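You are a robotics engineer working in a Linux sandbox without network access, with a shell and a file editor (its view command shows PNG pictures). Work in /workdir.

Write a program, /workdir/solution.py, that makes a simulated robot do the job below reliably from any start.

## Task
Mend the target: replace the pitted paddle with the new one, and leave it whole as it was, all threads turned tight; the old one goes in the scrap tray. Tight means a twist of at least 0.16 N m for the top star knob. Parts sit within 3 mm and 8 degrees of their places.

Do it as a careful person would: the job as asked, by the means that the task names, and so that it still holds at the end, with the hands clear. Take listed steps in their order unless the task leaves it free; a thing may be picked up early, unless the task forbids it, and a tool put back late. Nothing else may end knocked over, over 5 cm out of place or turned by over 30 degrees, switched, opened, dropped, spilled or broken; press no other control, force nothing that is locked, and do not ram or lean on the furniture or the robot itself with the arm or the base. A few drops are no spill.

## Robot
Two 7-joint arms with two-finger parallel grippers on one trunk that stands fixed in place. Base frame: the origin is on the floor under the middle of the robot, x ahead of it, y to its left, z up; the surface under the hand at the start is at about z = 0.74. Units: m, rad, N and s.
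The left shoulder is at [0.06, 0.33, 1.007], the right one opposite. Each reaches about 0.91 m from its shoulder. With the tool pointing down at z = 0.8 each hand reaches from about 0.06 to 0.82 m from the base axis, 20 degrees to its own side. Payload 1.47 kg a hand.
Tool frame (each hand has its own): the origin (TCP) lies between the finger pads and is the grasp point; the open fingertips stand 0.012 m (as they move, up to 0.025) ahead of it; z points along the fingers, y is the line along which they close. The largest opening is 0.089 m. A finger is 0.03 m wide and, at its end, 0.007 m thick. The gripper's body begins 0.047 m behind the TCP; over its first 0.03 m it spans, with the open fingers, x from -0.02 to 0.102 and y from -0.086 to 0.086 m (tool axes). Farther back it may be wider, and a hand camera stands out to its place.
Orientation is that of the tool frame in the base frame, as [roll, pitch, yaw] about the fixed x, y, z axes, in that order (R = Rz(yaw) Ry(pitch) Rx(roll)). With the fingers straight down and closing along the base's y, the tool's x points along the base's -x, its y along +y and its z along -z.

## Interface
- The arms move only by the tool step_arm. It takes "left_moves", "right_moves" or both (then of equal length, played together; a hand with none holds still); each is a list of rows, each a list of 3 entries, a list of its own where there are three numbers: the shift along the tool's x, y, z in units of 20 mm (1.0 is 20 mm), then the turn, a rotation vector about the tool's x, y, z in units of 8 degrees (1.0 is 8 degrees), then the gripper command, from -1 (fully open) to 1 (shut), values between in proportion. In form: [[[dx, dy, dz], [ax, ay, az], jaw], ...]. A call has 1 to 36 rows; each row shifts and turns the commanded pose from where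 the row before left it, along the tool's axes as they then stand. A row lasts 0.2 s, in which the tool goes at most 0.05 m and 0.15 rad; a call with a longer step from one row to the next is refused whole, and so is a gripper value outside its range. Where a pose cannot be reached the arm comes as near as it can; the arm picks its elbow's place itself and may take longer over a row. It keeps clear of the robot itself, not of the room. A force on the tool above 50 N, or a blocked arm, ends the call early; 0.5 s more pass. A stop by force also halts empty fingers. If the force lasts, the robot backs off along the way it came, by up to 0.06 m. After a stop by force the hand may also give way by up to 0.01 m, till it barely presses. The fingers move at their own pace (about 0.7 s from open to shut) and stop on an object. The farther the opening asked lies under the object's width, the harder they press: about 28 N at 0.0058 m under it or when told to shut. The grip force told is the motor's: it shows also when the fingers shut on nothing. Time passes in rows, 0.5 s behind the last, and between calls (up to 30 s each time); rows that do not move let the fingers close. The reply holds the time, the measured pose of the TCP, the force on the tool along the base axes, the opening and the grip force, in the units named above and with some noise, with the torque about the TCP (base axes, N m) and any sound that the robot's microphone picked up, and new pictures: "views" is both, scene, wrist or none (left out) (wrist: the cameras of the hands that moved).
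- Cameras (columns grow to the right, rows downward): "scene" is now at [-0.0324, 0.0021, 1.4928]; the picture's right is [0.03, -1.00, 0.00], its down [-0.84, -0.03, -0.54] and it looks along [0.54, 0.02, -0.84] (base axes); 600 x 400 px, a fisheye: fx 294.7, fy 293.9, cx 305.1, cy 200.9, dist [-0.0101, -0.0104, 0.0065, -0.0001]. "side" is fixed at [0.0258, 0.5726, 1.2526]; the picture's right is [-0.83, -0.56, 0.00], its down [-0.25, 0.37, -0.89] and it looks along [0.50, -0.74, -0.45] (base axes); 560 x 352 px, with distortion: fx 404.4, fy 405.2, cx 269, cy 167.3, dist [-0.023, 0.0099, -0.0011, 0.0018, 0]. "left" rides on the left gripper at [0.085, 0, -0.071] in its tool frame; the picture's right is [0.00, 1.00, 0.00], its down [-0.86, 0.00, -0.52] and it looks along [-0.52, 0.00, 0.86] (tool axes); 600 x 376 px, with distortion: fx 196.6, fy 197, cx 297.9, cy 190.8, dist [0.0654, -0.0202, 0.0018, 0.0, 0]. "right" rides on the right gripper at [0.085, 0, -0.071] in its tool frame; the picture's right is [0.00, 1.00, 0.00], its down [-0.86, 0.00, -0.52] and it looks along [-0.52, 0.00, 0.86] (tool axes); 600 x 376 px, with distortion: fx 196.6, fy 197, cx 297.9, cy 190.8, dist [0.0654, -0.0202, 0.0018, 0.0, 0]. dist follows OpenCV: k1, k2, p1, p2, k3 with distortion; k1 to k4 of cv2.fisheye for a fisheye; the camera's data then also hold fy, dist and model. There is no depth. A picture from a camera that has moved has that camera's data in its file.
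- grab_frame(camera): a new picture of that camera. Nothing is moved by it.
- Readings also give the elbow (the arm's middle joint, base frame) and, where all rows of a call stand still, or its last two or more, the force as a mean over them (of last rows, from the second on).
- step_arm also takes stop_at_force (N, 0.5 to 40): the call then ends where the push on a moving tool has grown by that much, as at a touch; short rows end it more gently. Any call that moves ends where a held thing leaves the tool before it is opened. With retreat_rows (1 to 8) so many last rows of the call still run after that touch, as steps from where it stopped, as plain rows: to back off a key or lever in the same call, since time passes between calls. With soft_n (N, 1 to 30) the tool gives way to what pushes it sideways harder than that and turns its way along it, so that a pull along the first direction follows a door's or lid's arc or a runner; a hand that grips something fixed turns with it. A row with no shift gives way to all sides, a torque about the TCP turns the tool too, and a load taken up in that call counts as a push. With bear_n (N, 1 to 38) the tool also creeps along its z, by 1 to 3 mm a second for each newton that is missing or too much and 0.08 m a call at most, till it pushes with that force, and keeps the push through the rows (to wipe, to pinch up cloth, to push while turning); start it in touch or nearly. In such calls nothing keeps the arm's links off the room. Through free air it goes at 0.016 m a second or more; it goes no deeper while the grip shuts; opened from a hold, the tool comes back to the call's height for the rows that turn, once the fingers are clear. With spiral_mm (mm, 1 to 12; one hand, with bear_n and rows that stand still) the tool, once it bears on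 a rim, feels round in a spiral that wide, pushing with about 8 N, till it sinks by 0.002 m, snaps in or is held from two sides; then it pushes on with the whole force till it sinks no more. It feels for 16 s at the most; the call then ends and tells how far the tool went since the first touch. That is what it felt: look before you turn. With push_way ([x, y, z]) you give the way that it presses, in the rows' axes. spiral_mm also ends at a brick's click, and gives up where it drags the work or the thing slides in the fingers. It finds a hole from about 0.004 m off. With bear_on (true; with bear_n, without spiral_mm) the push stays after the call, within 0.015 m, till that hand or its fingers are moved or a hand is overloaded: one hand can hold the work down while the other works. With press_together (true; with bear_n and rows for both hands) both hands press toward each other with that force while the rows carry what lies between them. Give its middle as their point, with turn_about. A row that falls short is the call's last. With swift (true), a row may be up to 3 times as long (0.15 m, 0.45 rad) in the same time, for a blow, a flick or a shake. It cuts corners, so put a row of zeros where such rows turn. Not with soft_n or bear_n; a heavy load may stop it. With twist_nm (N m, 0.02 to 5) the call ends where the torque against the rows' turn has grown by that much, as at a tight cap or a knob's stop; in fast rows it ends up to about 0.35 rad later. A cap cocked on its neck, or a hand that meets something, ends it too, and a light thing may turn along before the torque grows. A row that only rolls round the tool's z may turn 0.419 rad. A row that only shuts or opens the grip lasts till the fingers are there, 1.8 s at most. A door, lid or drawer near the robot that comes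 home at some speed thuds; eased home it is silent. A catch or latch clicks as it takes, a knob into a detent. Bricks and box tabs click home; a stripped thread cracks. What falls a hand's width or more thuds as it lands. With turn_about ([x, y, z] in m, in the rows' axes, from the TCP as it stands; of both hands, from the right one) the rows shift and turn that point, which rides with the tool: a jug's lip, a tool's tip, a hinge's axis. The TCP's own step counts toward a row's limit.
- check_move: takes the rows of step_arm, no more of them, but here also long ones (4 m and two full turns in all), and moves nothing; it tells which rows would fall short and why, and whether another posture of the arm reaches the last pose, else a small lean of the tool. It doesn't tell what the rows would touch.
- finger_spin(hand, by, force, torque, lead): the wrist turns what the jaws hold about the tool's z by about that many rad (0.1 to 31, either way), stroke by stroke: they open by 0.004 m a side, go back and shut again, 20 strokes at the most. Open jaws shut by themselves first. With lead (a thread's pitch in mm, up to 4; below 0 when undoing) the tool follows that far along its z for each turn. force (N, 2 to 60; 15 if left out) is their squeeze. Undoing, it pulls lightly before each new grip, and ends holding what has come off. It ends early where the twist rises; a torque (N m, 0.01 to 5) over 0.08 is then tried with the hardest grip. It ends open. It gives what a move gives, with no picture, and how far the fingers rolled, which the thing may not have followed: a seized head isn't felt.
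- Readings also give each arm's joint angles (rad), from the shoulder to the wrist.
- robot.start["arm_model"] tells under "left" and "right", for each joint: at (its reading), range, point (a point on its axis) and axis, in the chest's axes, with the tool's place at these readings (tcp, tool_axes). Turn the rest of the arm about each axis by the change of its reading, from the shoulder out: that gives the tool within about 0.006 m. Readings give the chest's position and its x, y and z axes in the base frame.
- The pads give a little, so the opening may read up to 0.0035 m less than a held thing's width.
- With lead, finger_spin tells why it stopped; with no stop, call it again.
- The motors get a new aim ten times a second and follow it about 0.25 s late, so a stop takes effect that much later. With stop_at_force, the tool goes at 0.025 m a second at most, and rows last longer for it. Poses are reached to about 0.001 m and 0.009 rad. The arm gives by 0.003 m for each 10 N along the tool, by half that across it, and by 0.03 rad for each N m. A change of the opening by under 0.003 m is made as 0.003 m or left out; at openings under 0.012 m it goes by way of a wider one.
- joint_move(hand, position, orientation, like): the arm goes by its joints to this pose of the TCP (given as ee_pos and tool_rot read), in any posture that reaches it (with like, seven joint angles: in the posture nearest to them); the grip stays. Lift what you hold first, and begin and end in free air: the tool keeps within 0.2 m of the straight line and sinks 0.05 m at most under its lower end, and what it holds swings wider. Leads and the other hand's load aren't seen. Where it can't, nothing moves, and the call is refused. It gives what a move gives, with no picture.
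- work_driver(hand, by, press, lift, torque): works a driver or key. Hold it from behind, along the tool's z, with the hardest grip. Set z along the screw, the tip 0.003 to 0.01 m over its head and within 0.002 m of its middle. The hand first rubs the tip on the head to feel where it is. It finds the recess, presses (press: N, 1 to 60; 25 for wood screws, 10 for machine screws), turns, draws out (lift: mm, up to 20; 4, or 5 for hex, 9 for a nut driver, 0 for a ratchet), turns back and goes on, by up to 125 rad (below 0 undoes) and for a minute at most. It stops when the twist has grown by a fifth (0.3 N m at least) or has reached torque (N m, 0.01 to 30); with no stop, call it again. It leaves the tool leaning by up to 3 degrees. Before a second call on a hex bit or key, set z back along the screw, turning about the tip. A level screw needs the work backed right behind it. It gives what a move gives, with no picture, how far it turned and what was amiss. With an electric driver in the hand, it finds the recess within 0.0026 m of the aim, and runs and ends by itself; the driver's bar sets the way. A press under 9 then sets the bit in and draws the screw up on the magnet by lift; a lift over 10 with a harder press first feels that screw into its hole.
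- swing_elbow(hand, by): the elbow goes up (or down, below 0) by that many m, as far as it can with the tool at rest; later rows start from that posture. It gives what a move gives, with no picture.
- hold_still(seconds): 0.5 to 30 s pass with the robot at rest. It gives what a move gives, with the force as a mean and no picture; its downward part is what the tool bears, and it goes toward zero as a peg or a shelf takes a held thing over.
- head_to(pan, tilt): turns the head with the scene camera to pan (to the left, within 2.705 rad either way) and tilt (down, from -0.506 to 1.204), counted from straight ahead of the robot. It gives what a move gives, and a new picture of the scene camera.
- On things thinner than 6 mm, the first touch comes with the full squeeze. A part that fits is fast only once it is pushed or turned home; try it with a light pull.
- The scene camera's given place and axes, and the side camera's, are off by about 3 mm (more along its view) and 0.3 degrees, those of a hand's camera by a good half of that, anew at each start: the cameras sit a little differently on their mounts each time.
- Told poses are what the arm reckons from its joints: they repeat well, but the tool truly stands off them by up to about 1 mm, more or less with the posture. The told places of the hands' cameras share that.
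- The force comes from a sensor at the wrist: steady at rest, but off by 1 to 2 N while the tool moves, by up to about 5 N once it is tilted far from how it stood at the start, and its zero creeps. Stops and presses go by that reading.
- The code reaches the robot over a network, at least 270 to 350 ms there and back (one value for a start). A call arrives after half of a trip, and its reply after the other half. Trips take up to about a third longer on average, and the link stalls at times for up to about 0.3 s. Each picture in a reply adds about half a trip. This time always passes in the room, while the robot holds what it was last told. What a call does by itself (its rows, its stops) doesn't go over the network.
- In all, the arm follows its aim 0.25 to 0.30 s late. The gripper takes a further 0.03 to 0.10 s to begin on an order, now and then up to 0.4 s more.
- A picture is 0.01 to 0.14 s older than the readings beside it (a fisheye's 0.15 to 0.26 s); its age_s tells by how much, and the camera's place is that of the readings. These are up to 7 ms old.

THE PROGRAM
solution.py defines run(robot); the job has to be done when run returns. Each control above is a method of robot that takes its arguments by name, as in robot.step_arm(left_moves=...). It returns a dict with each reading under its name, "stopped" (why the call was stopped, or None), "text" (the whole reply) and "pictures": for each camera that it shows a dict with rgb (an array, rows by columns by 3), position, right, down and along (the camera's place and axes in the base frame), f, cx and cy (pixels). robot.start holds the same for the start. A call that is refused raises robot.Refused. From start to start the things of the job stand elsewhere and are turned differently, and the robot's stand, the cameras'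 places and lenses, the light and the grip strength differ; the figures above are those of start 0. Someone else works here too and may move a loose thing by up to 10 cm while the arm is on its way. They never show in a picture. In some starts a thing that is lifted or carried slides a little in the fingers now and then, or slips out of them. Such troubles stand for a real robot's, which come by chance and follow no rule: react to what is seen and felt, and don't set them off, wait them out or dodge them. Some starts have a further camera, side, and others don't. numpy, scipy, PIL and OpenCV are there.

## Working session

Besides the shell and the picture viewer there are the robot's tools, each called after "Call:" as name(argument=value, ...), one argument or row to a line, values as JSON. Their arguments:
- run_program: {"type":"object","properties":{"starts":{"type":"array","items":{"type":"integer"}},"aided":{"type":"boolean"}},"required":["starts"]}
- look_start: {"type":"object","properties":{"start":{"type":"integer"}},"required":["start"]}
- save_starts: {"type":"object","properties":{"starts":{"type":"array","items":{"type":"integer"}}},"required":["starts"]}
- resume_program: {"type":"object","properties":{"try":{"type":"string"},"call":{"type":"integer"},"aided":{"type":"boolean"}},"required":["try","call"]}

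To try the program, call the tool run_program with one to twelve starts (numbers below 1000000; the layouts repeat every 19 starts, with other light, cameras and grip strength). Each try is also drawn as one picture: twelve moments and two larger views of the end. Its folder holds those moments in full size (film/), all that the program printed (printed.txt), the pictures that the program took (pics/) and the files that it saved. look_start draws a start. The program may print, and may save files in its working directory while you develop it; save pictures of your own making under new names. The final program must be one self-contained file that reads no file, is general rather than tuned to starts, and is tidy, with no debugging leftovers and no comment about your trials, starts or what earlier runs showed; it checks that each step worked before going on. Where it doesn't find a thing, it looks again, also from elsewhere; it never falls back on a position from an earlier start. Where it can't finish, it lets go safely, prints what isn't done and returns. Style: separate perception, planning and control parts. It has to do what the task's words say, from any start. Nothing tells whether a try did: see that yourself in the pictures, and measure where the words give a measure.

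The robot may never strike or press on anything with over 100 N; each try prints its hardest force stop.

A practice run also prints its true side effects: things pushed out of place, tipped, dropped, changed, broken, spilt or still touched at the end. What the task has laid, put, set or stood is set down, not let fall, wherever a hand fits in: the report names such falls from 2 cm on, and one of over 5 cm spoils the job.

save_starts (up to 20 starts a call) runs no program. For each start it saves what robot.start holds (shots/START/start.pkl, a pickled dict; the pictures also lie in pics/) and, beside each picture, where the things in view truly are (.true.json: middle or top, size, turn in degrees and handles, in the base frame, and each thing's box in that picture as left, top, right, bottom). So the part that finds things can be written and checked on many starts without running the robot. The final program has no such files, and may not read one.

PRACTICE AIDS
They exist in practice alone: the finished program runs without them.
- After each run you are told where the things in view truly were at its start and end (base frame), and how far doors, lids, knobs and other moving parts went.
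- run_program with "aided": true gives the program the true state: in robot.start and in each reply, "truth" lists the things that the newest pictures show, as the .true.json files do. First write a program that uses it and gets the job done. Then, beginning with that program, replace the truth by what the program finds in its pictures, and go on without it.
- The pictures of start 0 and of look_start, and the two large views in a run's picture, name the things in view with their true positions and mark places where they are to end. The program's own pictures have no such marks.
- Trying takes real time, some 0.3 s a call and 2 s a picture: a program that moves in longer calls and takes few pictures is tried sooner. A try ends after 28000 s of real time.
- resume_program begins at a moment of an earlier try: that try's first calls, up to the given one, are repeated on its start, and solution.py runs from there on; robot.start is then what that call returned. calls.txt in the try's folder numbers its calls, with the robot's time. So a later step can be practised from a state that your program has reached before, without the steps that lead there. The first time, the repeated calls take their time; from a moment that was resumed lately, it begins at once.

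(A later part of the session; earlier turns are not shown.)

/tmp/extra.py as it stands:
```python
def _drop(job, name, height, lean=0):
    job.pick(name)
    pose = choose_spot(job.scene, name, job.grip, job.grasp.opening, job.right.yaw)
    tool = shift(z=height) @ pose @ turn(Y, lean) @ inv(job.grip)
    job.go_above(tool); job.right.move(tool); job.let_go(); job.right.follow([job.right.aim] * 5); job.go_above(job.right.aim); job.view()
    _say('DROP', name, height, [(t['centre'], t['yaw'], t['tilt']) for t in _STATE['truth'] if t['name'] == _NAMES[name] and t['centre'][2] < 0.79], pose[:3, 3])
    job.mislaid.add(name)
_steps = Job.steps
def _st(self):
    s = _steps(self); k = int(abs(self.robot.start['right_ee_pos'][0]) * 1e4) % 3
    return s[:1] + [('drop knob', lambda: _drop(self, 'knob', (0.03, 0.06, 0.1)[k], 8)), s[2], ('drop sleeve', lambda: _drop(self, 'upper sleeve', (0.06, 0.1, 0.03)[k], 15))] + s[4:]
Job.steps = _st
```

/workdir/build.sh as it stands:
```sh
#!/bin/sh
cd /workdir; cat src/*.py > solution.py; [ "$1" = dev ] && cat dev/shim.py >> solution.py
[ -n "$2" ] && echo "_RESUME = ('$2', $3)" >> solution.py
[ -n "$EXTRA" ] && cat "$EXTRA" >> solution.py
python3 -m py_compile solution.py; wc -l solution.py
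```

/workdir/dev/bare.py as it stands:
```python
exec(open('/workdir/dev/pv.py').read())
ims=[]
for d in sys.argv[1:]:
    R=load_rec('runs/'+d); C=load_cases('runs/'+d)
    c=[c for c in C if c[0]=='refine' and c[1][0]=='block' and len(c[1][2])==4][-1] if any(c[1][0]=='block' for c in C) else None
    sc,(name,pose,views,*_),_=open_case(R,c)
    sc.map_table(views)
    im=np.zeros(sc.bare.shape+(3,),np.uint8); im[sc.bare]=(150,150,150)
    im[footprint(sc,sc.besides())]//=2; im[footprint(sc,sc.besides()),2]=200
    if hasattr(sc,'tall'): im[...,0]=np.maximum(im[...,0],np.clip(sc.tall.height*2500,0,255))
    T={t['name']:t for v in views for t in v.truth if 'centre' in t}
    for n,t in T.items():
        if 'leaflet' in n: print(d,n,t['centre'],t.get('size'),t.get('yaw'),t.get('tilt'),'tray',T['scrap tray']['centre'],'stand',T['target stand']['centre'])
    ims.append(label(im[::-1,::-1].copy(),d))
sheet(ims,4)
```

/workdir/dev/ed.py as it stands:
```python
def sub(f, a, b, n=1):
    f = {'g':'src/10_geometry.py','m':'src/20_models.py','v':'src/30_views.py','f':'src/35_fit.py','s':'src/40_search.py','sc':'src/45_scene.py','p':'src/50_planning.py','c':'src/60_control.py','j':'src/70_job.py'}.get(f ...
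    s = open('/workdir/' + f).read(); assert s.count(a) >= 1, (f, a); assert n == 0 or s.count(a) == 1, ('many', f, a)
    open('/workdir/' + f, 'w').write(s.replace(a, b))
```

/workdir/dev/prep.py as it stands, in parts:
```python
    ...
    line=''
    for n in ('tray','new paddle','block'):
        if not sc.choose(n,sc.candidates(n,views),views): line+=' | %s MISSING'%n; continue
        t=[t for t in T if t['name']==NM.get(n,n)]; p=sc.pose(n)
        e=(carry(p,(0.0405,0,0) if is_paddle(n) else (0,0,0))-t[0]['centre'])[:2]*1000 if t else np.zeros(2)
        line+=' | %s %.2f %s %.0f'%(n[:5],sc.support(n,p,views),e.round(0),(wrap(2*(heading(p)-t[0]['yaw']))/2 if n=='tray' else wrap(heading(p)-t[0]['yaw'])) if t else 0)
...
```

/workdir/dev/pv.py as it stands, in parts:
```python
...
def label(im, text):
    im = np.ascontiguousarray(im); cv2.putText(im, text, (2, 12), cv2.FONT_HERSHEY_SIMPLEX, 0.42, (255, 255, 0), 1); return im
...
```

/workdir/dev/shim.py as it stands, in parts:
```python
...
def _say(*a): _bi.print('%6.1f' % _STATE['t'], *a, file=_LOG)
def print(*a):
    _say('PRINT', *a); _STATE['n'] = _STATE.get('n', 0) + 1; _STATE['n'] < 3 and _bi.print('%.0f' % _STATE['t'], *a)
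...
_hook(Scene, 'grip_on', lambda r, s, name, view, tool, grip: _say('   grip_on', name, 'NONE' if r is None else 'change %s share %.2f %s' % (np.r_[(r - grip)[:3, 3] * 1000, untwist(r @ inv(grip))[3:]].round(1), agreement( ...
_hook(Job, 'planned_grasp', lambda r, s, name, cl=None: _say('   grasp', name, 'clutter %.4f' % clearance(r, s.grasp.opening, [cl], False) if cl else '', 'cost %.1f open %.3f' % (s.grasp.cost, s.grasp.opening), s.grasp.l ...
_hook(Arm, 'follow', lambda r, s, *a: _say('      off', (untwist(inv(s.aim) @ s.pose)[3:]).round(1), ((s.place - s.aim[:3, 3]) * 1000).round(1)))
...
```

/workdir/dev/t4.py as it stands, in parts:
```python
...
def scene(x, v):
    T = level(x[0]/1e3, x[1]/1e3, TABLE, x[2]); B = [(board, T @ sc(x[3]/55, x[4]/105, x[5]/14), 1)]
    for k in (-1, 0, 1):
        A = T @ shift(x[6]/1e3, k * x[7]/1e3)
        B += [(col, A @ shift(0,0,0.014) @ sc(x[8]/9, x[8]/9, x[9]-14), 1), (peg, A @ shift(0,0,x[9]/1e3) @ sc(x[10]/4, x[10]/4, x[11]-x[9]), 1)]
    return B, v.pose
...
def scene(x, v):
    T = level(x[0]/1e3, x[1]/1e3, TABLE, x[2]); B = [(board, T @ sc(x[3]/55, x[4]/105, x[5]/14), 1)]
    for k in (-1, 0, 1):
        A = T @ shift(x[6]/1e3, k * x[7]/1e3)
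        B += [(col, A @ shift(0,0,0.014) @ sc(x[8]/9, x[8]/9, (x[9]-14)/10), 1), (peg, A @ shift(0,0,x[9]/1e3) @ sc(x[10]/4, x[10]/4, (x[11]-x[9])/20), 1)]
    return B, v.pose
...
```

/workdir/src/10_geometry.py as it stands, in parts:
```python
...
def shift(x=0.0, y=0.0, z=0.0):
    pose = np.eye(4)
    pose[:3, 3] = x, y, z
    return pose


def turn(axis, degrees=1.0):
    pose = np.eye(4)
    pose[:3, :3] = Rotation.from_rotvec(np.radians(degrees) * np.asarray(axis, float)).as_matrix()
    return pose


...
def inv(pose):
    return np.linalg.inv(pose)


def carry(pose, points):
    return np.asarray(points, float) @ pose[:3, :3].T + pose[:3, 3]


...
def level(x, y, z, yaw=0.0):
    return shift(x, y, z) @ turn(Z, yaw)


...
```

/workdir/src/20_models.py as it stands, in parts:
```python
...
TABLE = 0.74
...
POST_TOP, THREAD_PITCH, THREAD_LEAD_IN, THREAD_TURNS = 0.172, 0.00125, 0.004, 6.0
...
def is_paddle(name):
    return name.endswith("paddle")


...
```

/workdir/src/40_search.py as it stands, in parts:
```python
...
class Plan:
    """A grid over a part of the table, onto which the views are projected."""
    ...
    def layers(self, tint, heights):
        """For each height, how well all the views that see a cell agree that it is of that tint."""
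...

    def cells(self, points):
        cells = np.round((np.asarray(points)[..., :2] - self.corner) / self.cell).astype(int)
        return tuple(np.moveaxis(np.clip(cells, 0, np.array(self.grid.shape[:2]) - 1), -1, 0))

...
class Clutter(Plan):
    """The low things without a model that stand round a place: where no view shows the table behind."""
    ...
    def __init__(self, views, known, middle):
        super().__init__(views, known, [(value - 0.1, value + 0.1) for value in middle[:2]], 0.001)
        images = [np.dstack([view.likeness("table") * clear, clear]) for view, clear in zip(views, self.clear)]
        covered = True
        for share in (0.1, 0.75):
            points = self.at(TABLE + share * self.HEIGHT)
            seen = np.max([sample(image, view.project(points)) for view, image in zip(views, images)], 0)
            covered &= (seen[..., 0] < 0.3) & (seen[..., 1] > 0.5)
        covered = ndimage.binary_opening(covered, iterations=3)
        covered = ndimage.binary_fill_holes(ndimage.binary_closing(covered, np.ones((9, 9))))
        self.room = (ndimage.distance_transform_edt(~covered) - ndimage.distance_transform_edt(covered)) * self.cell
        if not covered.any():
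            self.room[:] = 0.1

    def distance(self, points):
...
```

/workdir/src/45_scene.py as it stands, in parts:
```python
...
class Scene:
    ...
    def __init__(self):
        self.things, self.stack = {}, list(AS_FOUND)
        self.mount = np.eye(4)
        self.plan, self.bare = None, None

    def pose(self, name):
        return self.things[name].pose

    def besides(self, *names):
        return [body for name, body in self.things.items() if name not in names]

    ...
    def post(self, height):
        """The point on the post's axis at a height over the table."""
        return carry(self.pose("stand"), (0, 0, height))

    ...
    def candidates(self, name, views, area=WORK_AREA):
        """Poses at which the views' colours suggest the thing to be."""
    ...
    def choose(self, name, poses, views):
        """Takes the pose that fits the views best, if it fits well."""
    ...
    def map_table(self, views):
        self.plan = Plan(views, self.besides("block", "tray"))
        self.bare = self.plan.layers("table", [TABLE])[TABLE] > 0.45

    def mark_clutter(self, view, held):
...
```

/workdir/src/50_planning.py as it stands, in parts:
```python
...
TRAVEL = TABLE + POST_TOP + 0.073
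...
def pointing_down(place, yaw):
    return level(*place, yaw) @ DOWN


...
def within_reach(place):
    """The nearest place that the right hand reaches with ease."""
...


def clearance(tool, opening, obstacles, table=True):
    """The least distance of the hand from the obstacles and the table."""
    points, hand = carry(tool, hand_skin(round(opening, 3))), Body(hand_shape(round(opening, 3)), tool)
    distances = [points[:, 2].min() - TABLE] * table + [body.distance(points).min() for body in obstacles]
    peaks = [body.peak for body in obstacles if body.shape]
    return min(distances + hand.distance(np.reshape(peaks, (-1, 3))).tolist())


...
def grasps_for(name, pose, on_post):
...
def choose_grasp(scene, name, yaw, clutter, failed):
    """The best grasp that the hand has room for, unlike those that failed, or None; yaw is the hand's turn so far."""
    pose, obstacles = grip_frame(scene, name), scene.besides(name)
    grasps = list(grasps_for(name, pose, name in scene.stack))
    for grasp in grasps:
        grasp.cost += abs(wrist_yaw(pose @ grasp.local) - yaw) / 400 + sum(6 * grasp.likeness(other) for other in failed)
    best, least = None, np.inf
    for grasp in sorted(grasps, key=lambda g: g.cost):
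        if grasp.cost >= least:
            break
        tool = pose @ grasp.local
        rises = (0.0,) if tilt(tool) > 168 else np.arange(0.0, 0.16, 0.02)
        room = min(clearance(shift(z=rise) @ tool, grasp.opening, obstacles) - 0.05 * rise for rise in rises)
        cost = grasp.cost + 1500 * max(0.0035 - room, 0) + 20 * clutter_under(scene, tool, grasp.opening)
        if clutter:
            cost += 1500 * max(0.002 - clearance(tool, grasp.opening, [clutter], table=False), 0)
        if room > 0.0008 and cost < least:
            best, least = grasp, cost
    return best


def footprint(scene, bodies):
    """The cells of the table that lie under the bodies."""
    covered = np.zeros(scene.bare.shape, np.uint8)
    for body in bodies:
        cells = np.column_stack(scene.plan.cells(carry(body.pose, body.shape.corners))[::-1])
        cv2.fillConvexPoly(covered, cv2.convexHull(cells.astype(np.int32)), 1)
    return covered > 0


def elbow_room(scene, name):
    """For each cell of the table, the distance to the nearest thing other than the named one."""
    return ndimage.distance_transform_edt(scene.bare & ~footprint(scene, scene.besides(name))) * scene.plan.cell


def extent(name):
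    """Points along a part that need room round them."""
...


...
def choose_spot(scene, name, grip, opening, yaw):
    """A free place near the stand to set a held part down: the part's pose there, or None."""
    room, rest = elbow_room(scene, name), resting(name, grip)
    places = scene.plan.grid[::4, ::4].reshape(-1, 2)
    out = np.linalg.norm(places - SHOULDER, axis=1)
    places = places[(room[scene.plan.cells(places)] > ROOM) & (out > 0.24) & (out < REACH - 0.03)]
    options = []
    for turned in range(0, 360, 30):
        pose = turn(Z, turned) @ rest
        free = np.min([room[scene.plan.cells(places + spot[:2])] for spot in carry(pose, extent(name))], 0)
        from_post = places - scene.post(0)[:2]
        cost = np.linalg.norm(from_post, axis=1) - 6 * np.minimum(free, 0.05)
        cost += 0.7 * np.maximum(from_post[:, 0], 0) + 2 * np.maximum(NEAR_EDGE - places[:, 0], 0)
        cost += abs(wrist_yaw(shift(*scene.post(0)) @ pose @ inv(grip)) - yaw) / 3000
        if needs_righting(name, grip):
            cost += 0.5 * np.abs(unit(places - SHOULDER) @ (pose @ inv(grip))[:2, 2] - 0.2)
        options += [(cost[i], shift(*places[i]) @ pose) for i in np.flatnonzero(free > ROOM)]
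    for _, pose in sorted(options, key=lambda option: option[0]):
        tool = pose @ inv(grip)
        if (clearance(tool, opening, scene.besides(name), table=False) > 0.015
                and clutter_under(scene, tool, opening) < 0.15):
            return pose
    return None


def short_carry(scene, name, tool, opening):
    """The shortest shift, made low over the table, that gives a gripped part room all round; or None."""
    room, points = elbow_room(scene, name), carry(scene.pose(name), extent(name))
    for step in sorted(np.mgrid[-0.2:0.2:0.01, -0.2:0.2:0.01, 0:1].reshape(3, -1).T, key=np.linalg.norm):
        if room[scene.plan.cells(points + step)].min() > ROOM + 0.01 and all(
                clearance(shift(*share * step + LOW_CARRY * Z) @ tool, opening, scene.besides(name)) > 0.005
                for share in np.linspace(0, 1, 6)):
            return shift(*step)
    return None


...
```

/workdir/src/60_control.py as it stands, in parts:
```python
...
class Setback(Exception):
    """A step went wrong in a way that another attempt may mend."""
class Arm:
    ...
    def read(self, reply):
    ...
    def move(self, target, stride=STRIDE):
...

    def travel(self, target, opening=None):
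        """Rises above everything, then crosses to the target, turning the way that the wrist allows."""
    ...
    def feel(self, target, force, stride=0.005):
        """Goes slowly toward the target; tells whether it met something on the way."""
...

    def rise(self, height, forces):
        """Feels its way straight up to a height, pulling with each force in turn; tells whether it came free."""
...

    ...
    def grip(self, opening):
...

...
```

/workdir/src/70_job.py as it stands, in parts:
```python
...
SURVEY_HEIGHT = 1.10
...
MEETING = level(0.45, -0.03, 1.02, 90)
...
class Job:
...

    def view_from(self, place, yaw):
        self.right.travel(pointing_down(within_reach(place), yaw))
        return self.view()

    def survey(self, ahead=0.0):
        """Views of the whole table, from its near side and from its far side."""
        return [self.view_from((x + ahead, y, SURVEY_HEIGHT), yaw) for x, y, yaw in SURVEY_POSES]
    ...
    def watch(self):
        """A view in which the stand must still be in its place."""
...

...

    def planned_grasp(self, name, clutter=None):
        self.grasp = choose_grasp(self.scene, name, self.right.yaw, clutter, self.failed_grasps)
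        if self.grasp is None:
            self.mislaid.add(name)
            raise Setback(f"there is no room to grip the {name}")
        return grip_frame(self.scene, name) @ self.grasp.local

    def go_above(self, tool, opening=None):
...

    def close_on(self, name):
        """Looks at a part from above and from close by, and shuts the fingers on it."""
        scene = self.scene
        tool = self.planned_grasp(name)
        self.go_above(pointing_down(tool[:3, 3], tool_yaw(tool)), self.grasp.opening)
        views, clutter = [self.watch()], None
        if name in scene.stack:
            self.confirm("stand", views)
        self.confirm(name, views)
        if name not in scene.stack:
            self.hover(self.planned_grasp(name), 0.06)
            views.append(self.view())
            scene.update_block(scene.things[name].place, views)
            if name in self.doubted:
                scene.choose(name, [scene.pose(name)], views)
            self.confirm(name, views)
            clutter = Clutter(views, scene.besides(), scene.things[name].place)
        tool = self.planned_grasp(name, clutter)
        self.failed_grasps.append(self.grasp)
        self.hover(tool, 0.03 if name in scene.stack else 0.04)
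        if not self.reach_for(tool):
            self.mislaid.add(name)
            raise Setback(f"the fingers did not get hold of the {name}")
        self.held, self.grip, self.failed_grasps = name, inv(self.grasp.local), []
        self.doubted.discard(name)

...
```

```bash
cd /workdir && cat > /tmp/e.py <<'EOF'
exec(open('dev/ed.py').read())
sub('s', '''    def cells(self, points):''', '''    def depth(self, region):
        """For each cell, how far it lies within a region; outside it this is negative."""
        if not region.any():
            return np.full(region.shape, -1.0)
        return (ndimage.distance_transform_edt(region) - ndimage.distance_transform_edt(~region)) * self.cell

    def footprint(self, bodies):
        """The cells that lie under the bodies."""
        covered = np.zeros(self.grid.shape[:2], np.uint8)
        for body in bodies:
            cells = np.column_stack(self.cells(carry(body.pose, body.shape.corners))[::-1])
            cv2.fillConvexPoly(covered, cv2.convexHull(cells.astype(np.int32)), 1)
        return covered > 0

    def cells(self, points):''')
sub('s', '''        covered = ndimage.binary_fill_holes(ndimage.binary_closing(covered, np.ones((9, 9))))
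        self.room = (ndimage.distance_transform_edt(~covered) - ndimage.distance_transform_edt(covered)) * self.cell
        if not covered.any():
            self.room[:] = 0.1
''', '''        self.room = -self.depth(ndimage.binary_fill_holes(ndimage.binary_closing(covered, np.ones((9, 9)))))
''')
open('src/40_search.py','a').write('''

class Backdrop:
    """The large things without a model that stand behind the work; they are taken to rise steeply from their feet."""

    SLOPE, LEAST, shape = 1.4, 0.03, None

    def __init__(self, plan, covered):
        self.plan = plan
        self.heights = TABLE + self.SLOPE * (plan.depth(plan.depth(covered) > self.LEAST) + self.LEAST)

    def height(self, points):
        return self.heights[self.plan.cells(points)]

    def distance(self, points):
        return (points[:, 2] - self.height(points)) / np.hypot(1, self.SLOPE)
''')
sub('sc', '''        self.plan = Plan(views, self.besides("block", "tray"))
        self.bare = self.plan.layers("table", [TABLE])[TABLE] > 0.45
''', '''        """Finds the bare table: what has its colour and joins up with the part in front of the target."""
        self.plan = plan = Plan(views, self.besides("block", "tray"))
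        plain = plan.layers("table", [TABLE])[TABLE] > 0.45
        patches, _ = ndimage.label(plan.depth(plain) > 0.012)
        behind = plan.grid[..., 0] > self.post(0)[0]
        self.bare = plain & (plan.depth(np.isin(patches, patches[~behind]) & (patches > 0)) > -0.018)
        self.backdrop = Backdrop(plan, behind & ~self.bare & (plan.depth(plan.footprint(self.besides())) < -0.015))
''')
sub('sc', '''self.plan, self.bare = None, None''', '''self.plan, self.bare, self.backdrop = None, None, None''')
sub('p', '''def footprint(scene, bodies):
    """The cells of the table that lie under the bodies."""
    covered = np.zeros(scene.bare.shape, np.uint8)
    for body in bodies:
        cells = np.column_stack(scene.plan.cells(carry(body.pose, body.shape.corners))[::-1])
        cv2.fillConvexPoly(covered, cv2.convexHull(cells.astype(np.int32)), 1)
    return covered > 0


''', '')
sub('p', '''    return ndimage.distance_transform_edt(scene.bare & ~footprint(scene, scene.besides(name))) * scene.plan.cell
''', '''    return scene.plan.depth(scene.bare & ~scene.plan.footprint(scene.besides(name)))
''')
sub('p', '''        if clutter:
            cost += 1500 * max(0.002 - clearance(tool, grasp.opening, [clutter], table=False), 0)
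''', '''        cost += 1500 * max(0.002 - clearance(tool, grasp.opening, [scene.backdrop, *clutter], table=False), 0)
''')
sub('p', '''clearance(tool, opening, scene.besides(name), table=False) > 0.015''', '''clearance(tool, opening, [scene.backdrop, *scene.besides(name)], table=False) > 0.015''')
sub('p', '''    room, points = elbow_room(scene, name), carry(scene.pose(name), extent(name))
''', '''    room, points = elbow_room(scene, name), carry(scene.pose(name), extent(name))
    obstacles = [scene.backdrop, *scene.besides(name)]
''')
sub('p', '''opening, scene.besides(name)) > 0.005''', '''opening, obstacles) > 0.005''')
sub('j', '''def planned_grasp(self, name, clutter=None):''', '''def planned_grasp(self, name, clutter=()):''')
sub('j', '''        views, clutter = [self.watch()], None''', '''        views, clutter = [self.watch()], []''')
sub('j', '''            clutter = Clutter(views, scene.besides(), scene.things[name].place)''', '''            clutter = [Clutter(views, scene.besides(), scene.things[name].place)]''')
sub('j', '''    def view_from(self, place, yaw):
        self.right.travel(pointing_down(within_reach(place), yaw))
''', '''    def view_from(self, place, yaw):
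        place = within_reach(place)
        if self.scene.backdrop:
            place[2] = np.clip(self.scene.backdrop.height(place) + 0.12, place[2], SURVEY_HEIGHT)
        self.right.travel(pointing_down(place, yaw))
''')
sub('dev/shim.py', "clearance(r, s.grasp.opening, [cl], False) if cl else ''", "clearance(r, s.grasp.opening, cl, False) if cl else '', 'back %.3f' % clearance(r, s.grasp.opening, [s.scene.backdrop], False)")
sub('dev/bare.py', "    im[footprint(sc,sc.besides())]//=2; im[footprint(sc,sc.besides()),2]=200\n    if hasattr(sc,'tall'): im[...,0]=np.maximum(im[...,0],np.clip(sc.tall.height*2500,0,255))", "    im[sc.plan.footprint(sc.besides())]=(0,0,200)\n    h=sc.backdrop.heights-TABLE; im[h>0,0]=np.clip(90+h[h>0]*1000,0,255); im[h>0,1:]=0")
sub('dev/bare.py', "        if 'leaflet' in n: print(d,n,t['centre'],t.get('size'),t.get('yaw'),t.get('tilt'),'tray',T['scrap tray']['centre'],'stand',T['target stand']['centre'])", "        if n=='target leaflet':\n            P=carry(level(*t['centre'],t['yaw']),[(-.21,-.0965,0),(.21,-.0965,0),(.21,.0965,0),(-.21,.0965,0)]); c=np.round((P[:,:2]-sc.plan.corner)/sc.plan.cell).astype(np.int32)[:,::-1]; cv2.polylines(im,[np.ascontiguousarray(c)],True,(0,255,0))")
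EOF
python3 /tmp/e.py; python3 dev/bare.py 024_start{17,5,2,7,8,15,22,23,32,38} 018_start{20,21,24,25,26,28,29,30,31,33} 019_start{41,43,44,48}
```

```text
(1482, 1496, 3)
```

View /workdir/pics/m.png

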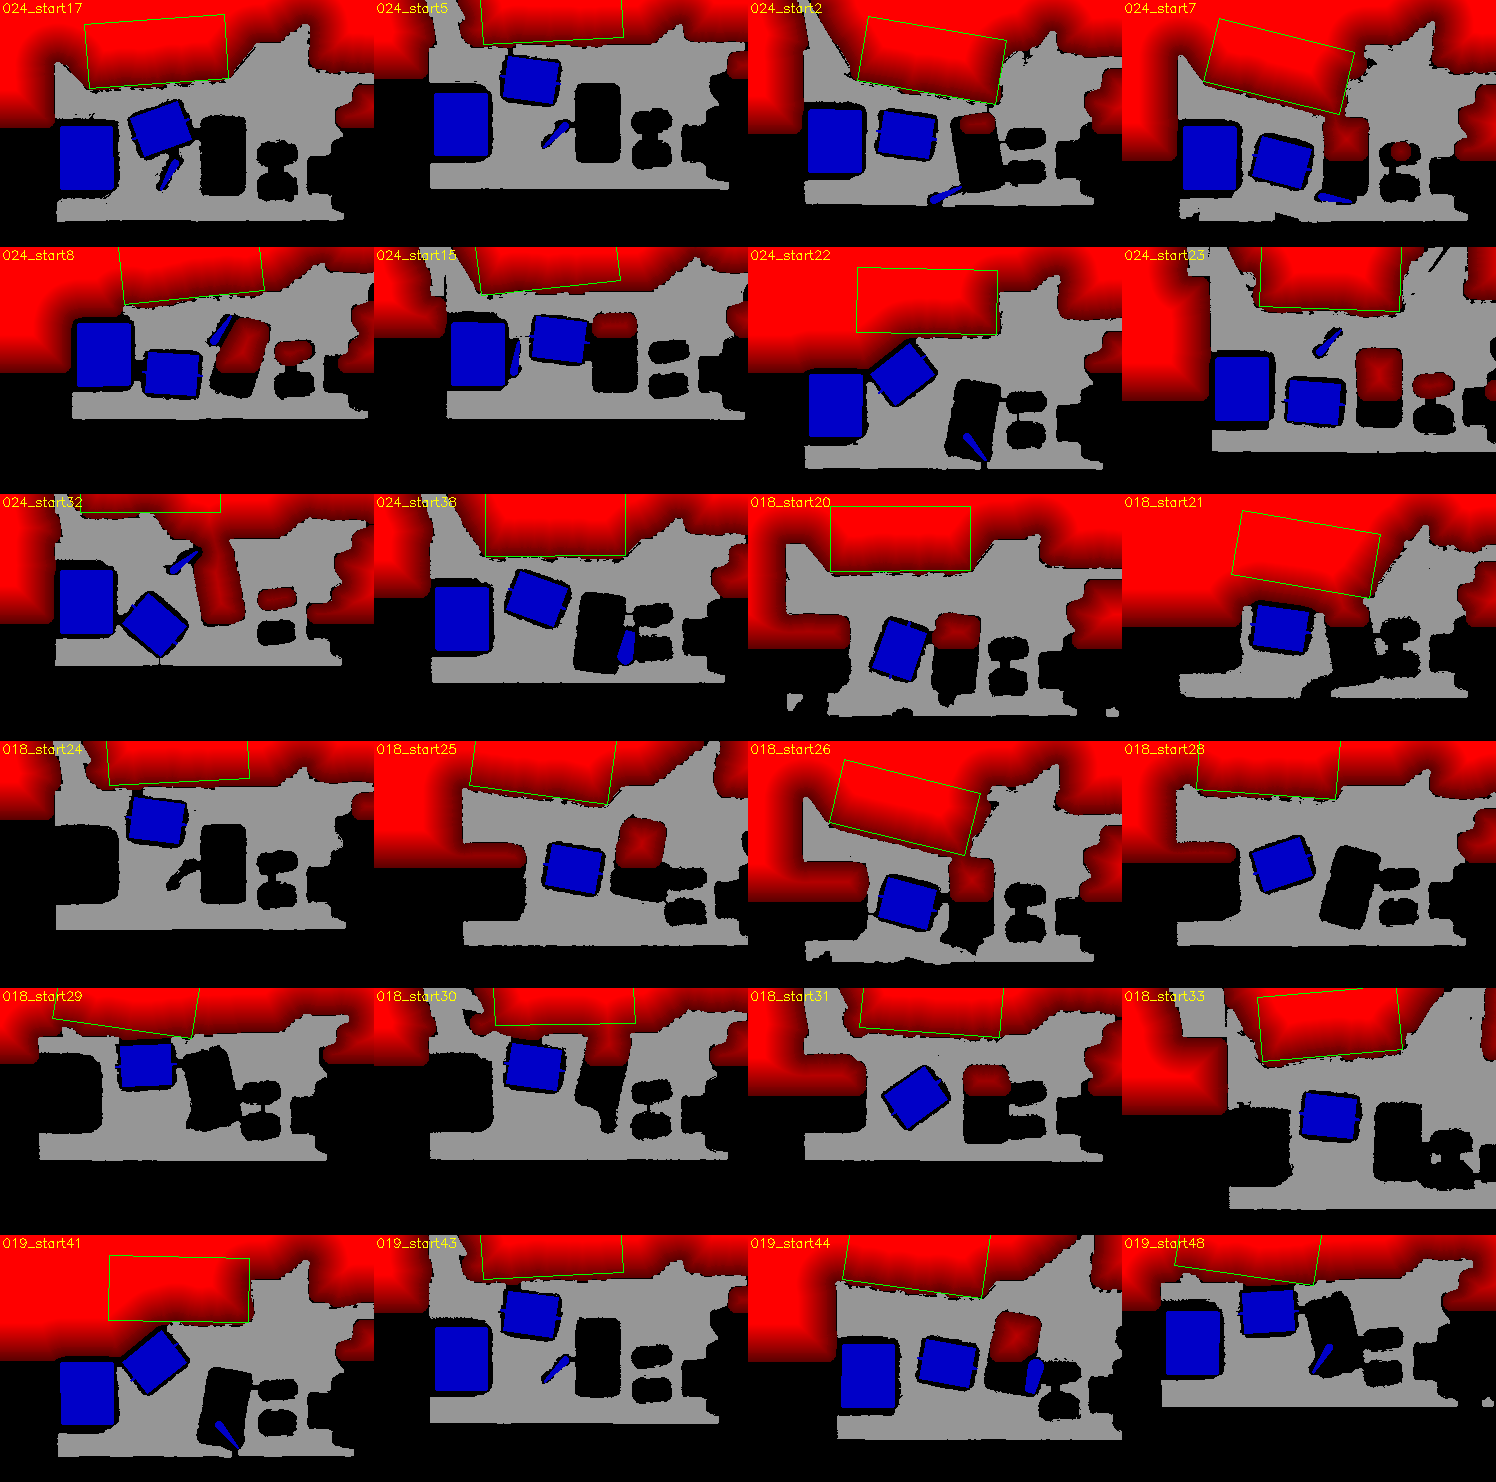

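```bash
cd /workdir && cat > /tmp/e.py <<'EOF'
exec(open('dev/ed.py').read())
sub('sc', '''        patches, _ = ndimage.label(plan.depth(plain) > 0.012)
        behind = plan.grid[..., 0] > self.post(0)[0]
''', '''        known = plan.depth(plan.footprint(self.besides())) > -0.015
        behind = plan.grid[..., 0] > self.post(0)[0]
        patches, _ = ndimage.label(plan.depth(plain | known) > 0.012)
''')
sub('sc', '''behind & ~self.bare & (plan.depth(plan.footprint(self.besides())) < -0.015))''', '''behind & ~self.bare & ~known)''')
sub('p', '''    grasps = list(grasps_for(name, pose, name in scene.stack))
''', '''    unmodelled = [] if name in scene.stack else [scene.backdrop, *clutter]
    grasps = list(grasps_for(name, pose, name in scene.stack))
''')
sub('p', '''        cost += 1500 * max(0.002 - clearance(tool, grasp.opening, [scene.backdrop, *clutter], table=False), 0)
''', '''        cost += 1500 * max(0.002 - clearance(tool, grasp.opening, unmodelled, table=False), 0)
''')
sub('p', '''    return min(distances + hand.distance(np.reshape(peaks, (-1, 3))).tolist())''', '''    return min(distances + hand.distance(np.reshape(peaks, (-1, 3))).tolist(), default=np.inf)''')
sub('dev/bare.py', "    sc.map_table(views)\n", "    for n in ('tray','new paddle','block'):\n        if n not in sc.things: sc.choose(n,sc.candidates(n,views),views)\n    sc.map_table(views)\n")
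EOF
python3 /tmp/e.py; python3 dev/bare.py 024_start{17,5,2,7,8,15,22,23,32,38} 018_start{20,21,25,28,29,30,31,33,35,37}
```

```text
(1235, 1496, 3)
```

View /workdir/pics/m.png

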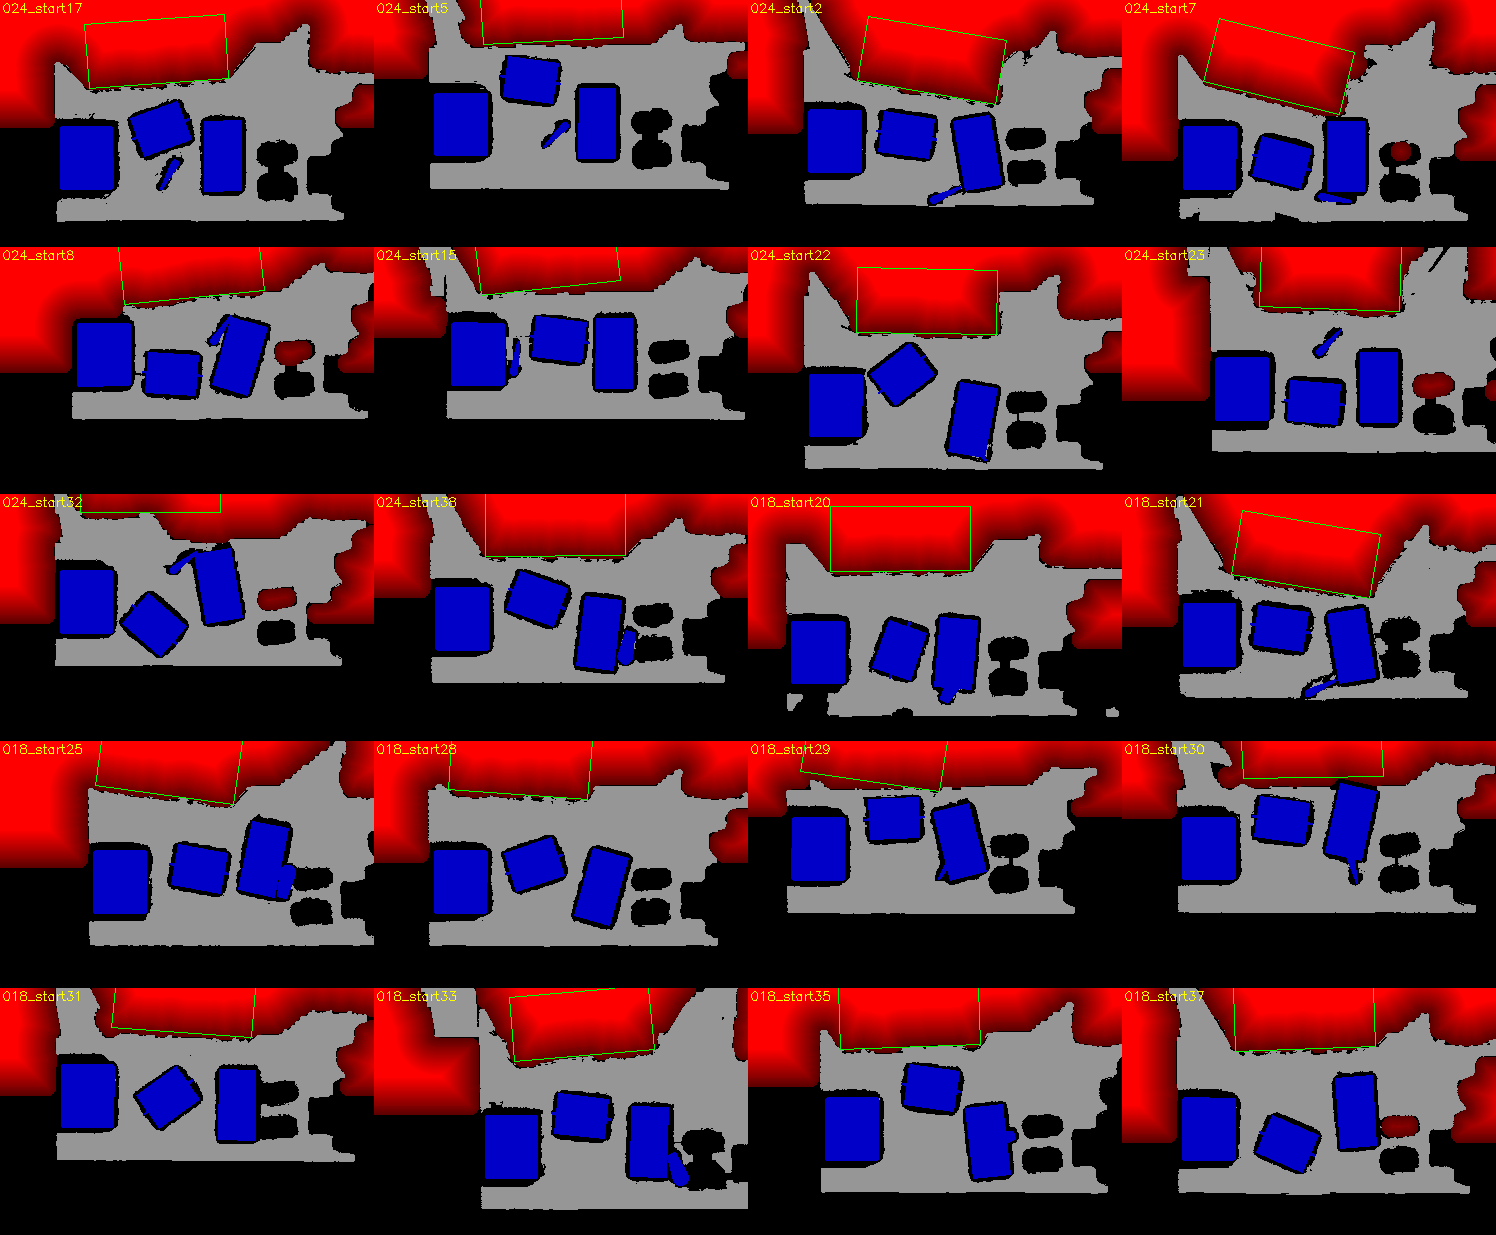

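```bash
cd /workdir && cat > /tmp/e.py <<'EOF'
exec(open('dev/ed.py').read())
sub('s','SLOPE, LEAST, shape = 1.4, 0.03, None','SLOPE, LEAST, shape = 1.4, 0.04, None')
EOF
python3 /tmp/e.py; cp /tmp/extra.py dev/extra_drop.py; cat > dev/extra_faults.py <<'EOF'
def _shove(job, tool, opening, move):
    r = job.right; job.go_above(tool, opening); r.move(tool, 0.03); r.grip(0.0); r.move(shift(z=0.004) @ r.aim)
    r.move(move @ r.aim, 0.01); r.feel(shift(z=-0.005) @ r.aim, 3); r.grip(opening); r.rise(TRAVEL, (6,)); _say('SHOVED')
def _shove_tray(job):
    t = job.scene.things['tray'].place
    _shove(job, pointing_down((t[0], t[1] - 0.089, TABLE + 0.04), 0), 0.03, shift(-0.04, 0.0))
def _shove_stand(job):
    p = job.scene.post(POST_TOP)
    _shove(job, pointing_down(p, -20), 0.03, shift(*p) @ level(-0.03, 0.0, 0, -14) @ shift(*-p))
_steps = Job.steps
def _st(self):
    s = _steps(self)
    return s[:4] + [('shove tray', lambda: _shove_tray(self)), s[4], ('shove stand', lambda: _shove_stand(self))] + s[5:]
Job.steps = _st
_bop = Job.bring_over_post
def _bop2(self, name):
    seat = _bop(self, name)
    if is_paddle(name):
        seat = seat @ turn(Z, 14 if name == 'new paddle' else -25); self.go_above(seat @ inv(self.grip))
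    return seat
Job.bring_over_post = _bop2
_tfl = Job.take_from_left
def _tfl2(self):
    if not _STATE.get('tfl'):
        _STATE['tfl'] = 1; self.grasp = min(grasps_for(self.passed, MEETING, True), key=lambda grasp: grasp.cost); raise Setback('test')
    _tfl(self)
Job.take_from_left = _tfl2
EOF
EXTRA=dev/extra_faults.py ./build.sh dev
```

```text
1945 solution.py
```

Call:
run_program(
  starts=[1,14],
  aided=true,
)

```text
start 1: the program ran to its end; ended at 1007 s after 469 calls; force stops 0; side effects: none; picture: runs/026_start1/film.png
truly, at the start (base frame, m): target stand middle [0.392, -0.056, 0.826], turned -19.0 degrees; white paddle middle [0.43, -0.069, 0.789], turned -19.0 degrees; brass sleeve middle [0.392, -0.056, 0.813], turned -19.0 degrees; new paddle middle [0.284, -0.213, 0.756], turned -28.0 degrees; brass sleeve middle [0.392, -0.056, 0.861], turned -19.0 degrees; yellow paddle middle [0.43, -0.069, 0.884], turned -19.0 degrees; top star knob middle [0.392, -0.056, 0.914], turned -19.0 degrees; pitted paddle middle [0.354, -0.043, 0.837], turned 161.0 degrees; scrap tray top [0.385, 0.19, 0.744], turned -90.0 degrees; wooden peg block middle [0.383, -0.225, 0.765], turned -94.0 degrees; scrap tray middle [0.385, 0.19, 0.755], turned -90.0 degrees; patch pack middle [0.295, -0.38, 0.749], turned -86.0 degrees; mop box middle [0.395, -0.38, 0.748], turned -86.0 degrees
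truly, at the end (base frame, m): target stand middle [0.361, -0.054, 0.826], turned -33.0 degrees; white paddle middle [0.395, -0.076, 0.788], turned -32.0 degrees; brass sleeve middle [0.361, -0.054, 0.813], turned -33.0 degrees; new paddle middle [0.308, 0.024, 0.753], turned -29.0 degrees; brass sleeve middle [0.53, 0.013, 0.751], turned -29.0 degrees; yellow paddle middle [0.551, -0.143, 0.759], turned -60.0 degrees; top star knob middle [0.467, 0.048, 0.754], turned 31.0 degrees; pitted paddle middle [0.346, 0.182, 0.763], turned 61.0 degrees; scrap tray top [0.345, 0.18, 0.744], turned -90.0 degrees; patch pack middle [0.295, -0.38, 0.749], turned -86.0 degrees; mop box middle [0.395, -0.38, 0.748], turned -86.0 degrees; wooden peg block middle [0.383, -0.225, 0.765], turned -94.0 degrees; mailer left inner wall middle [0.33, -0.508, 0.741], turned to 0.0 degrees (shut 90.0, open 0.0); mailer left wall top middle [0.33, -0.54, 0.741], turned to 0.0 degrees (shut 90.0, open 0.0); mailer left outer wall middle [0.33, -0.572, 0.741], turned to -0.0 degrees (shut 90.0, open 0.0); mailer left front ear middle [0.246, -0.58, 0.741], turned to -0.0 degrees (shut 90.0, open 0.0)
truly, parts that move: mailer left inner wall turns from 90 (shut) to 0 (open) degrees: 0 at the start, 0 to 0 on the way, 0 at the end; mailer left wall top turns from 90 (shut) to 0 (open) degrees: 0 at the start, 0 to 0 on the way, 0 at the end; mailer left outer wall turns from 90 (shut) to 0 (open) degrees: -0 at the start, -0 to -0 on the way, -0 at the end; mailer left front ear turns from 90 (shut) to 0 (open) degrees: -0 at the start, -0 to -0 on the way, -0 at the end; mailer left lid wing turns from 90 (shut) to 0 (open) degrees: 0 at the start, 0 to 0 on the way, 0 at the end; mailer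 left back ear turns from 90 (shut) to 0 (open) degrees: 0 at the start, 0 to 0 on the way, 0 at the end
282 Trying to put the pitted paddle in the scrap tray: the tray is not where it was
342 Trying to put on the new paddle: the stand is not where it was

start 14: the program ran to its end; ended at 908 s after 373 calls; force stops 0; side effects: none; picture: runs/026_start14/film.png
truly, at the start (base frame, m): target stand middle [0.475, -0.221, 0.826], turned -96.0 degrees; white paddle middle [0.47, -0.261, 0.789], turned -96.0 degrees; brass sleeve middle [0.475, -0.221, 0.813], turned -96.0 degrees; new paddle middle [0.315, -0.508, 0.746], turned -159.0 degrees; brass sleeve middle [0.475, -0.221, 0.861], turned -96.0 degrees; yellow paddle middle [0.47, -0.261, 0.884], turned -96.0 degrees; top star knob middle [0.475, -0.221, 0.914], turned -96.0 degrees; pitted paddle middle [0.479, -0.181, 0.837], turned 84.0 degrees; scrap tray top [0.385, -0.01, 0.744], turned -90.0 degrees; wooden peg block middle [0.398, -0.424, 0.765], turned -92.0 degrees; mop box middle [0.395, -0.58, 0.748], turned -86.0 degrees; patch pack middle [0.295, -0.584, 0.749], turned -86.0 degrees; scrap tray middle [0.385, -0.01, 0.755], turned -90.0 degrees; mailer left inner wall middle [0.33, -0.708, 0.741], turned to 0.0 degrees (shut 90.0, open 0.0)
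truly, at the end (base frame, m): target stand middle [0.444, -0.22, 0.826], turned -109.0 degrees; white paddle middle [0.432, -0.258, 0.789], turned -108.0 degrees; brass sleeve middle [0.445, -0.22, 0.813], turned -108.0 degrees; new paddle middle [0.456, -0.181, 0.836], turned 73.0 degrees; brass sleeve middle [0.445, -0.22, 0.861], turned 26.0 degrees; yellow paddle middle [0.43, -0.258, 0.884], turned -111.0 degrees; top star knob middle [0.444, -0.22, 0.914], turned -6.0 degrees; pitted paddle middle [0.342, -0.019, 0.763], turned 48.0 degrees; scrap tray top [0.345, -0.02, 0.744], turned -90.0 degrees; wooden peg block middle [0.397, -0.423, 0.765], turned -92.0 degrees; patch pack middle [0.295, -0.584, 0.749], turned -86.0 degrees; mop box middle [0.395, -0.58, 0.748], turned -86.0 degrees
truly, parts that move: mailer left inner wall turns from 90 (shut) to 0 (open) degrees: 0 at the start, 0 to 0 on the way, 0 at the end; mailer left wall top turns from 90 (shut) to 0 (open) degrees: 0 at the start, 0 to 0 on the way, 0 at the end; mailer left outer wall turns from 90 (shut) to 0 (open) degrees: -0 at the start, -0 to -0 on the way, -0 at the end; mailer left back ear turns from 90 (shut) to 0 (open) degrees: 0 at the start, 0 to 0 on the way, 0 at the end; mailer left lid wing turns from 90 (shut) to 0 (open) degrees: 0 at the start, 0 to 0 on the way, 0 at the end
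290 Trying to put the pitted paddle in the scrap tray: the tray is not where it was
376 Trying to put on the new paddle: the stand is not where it was
```

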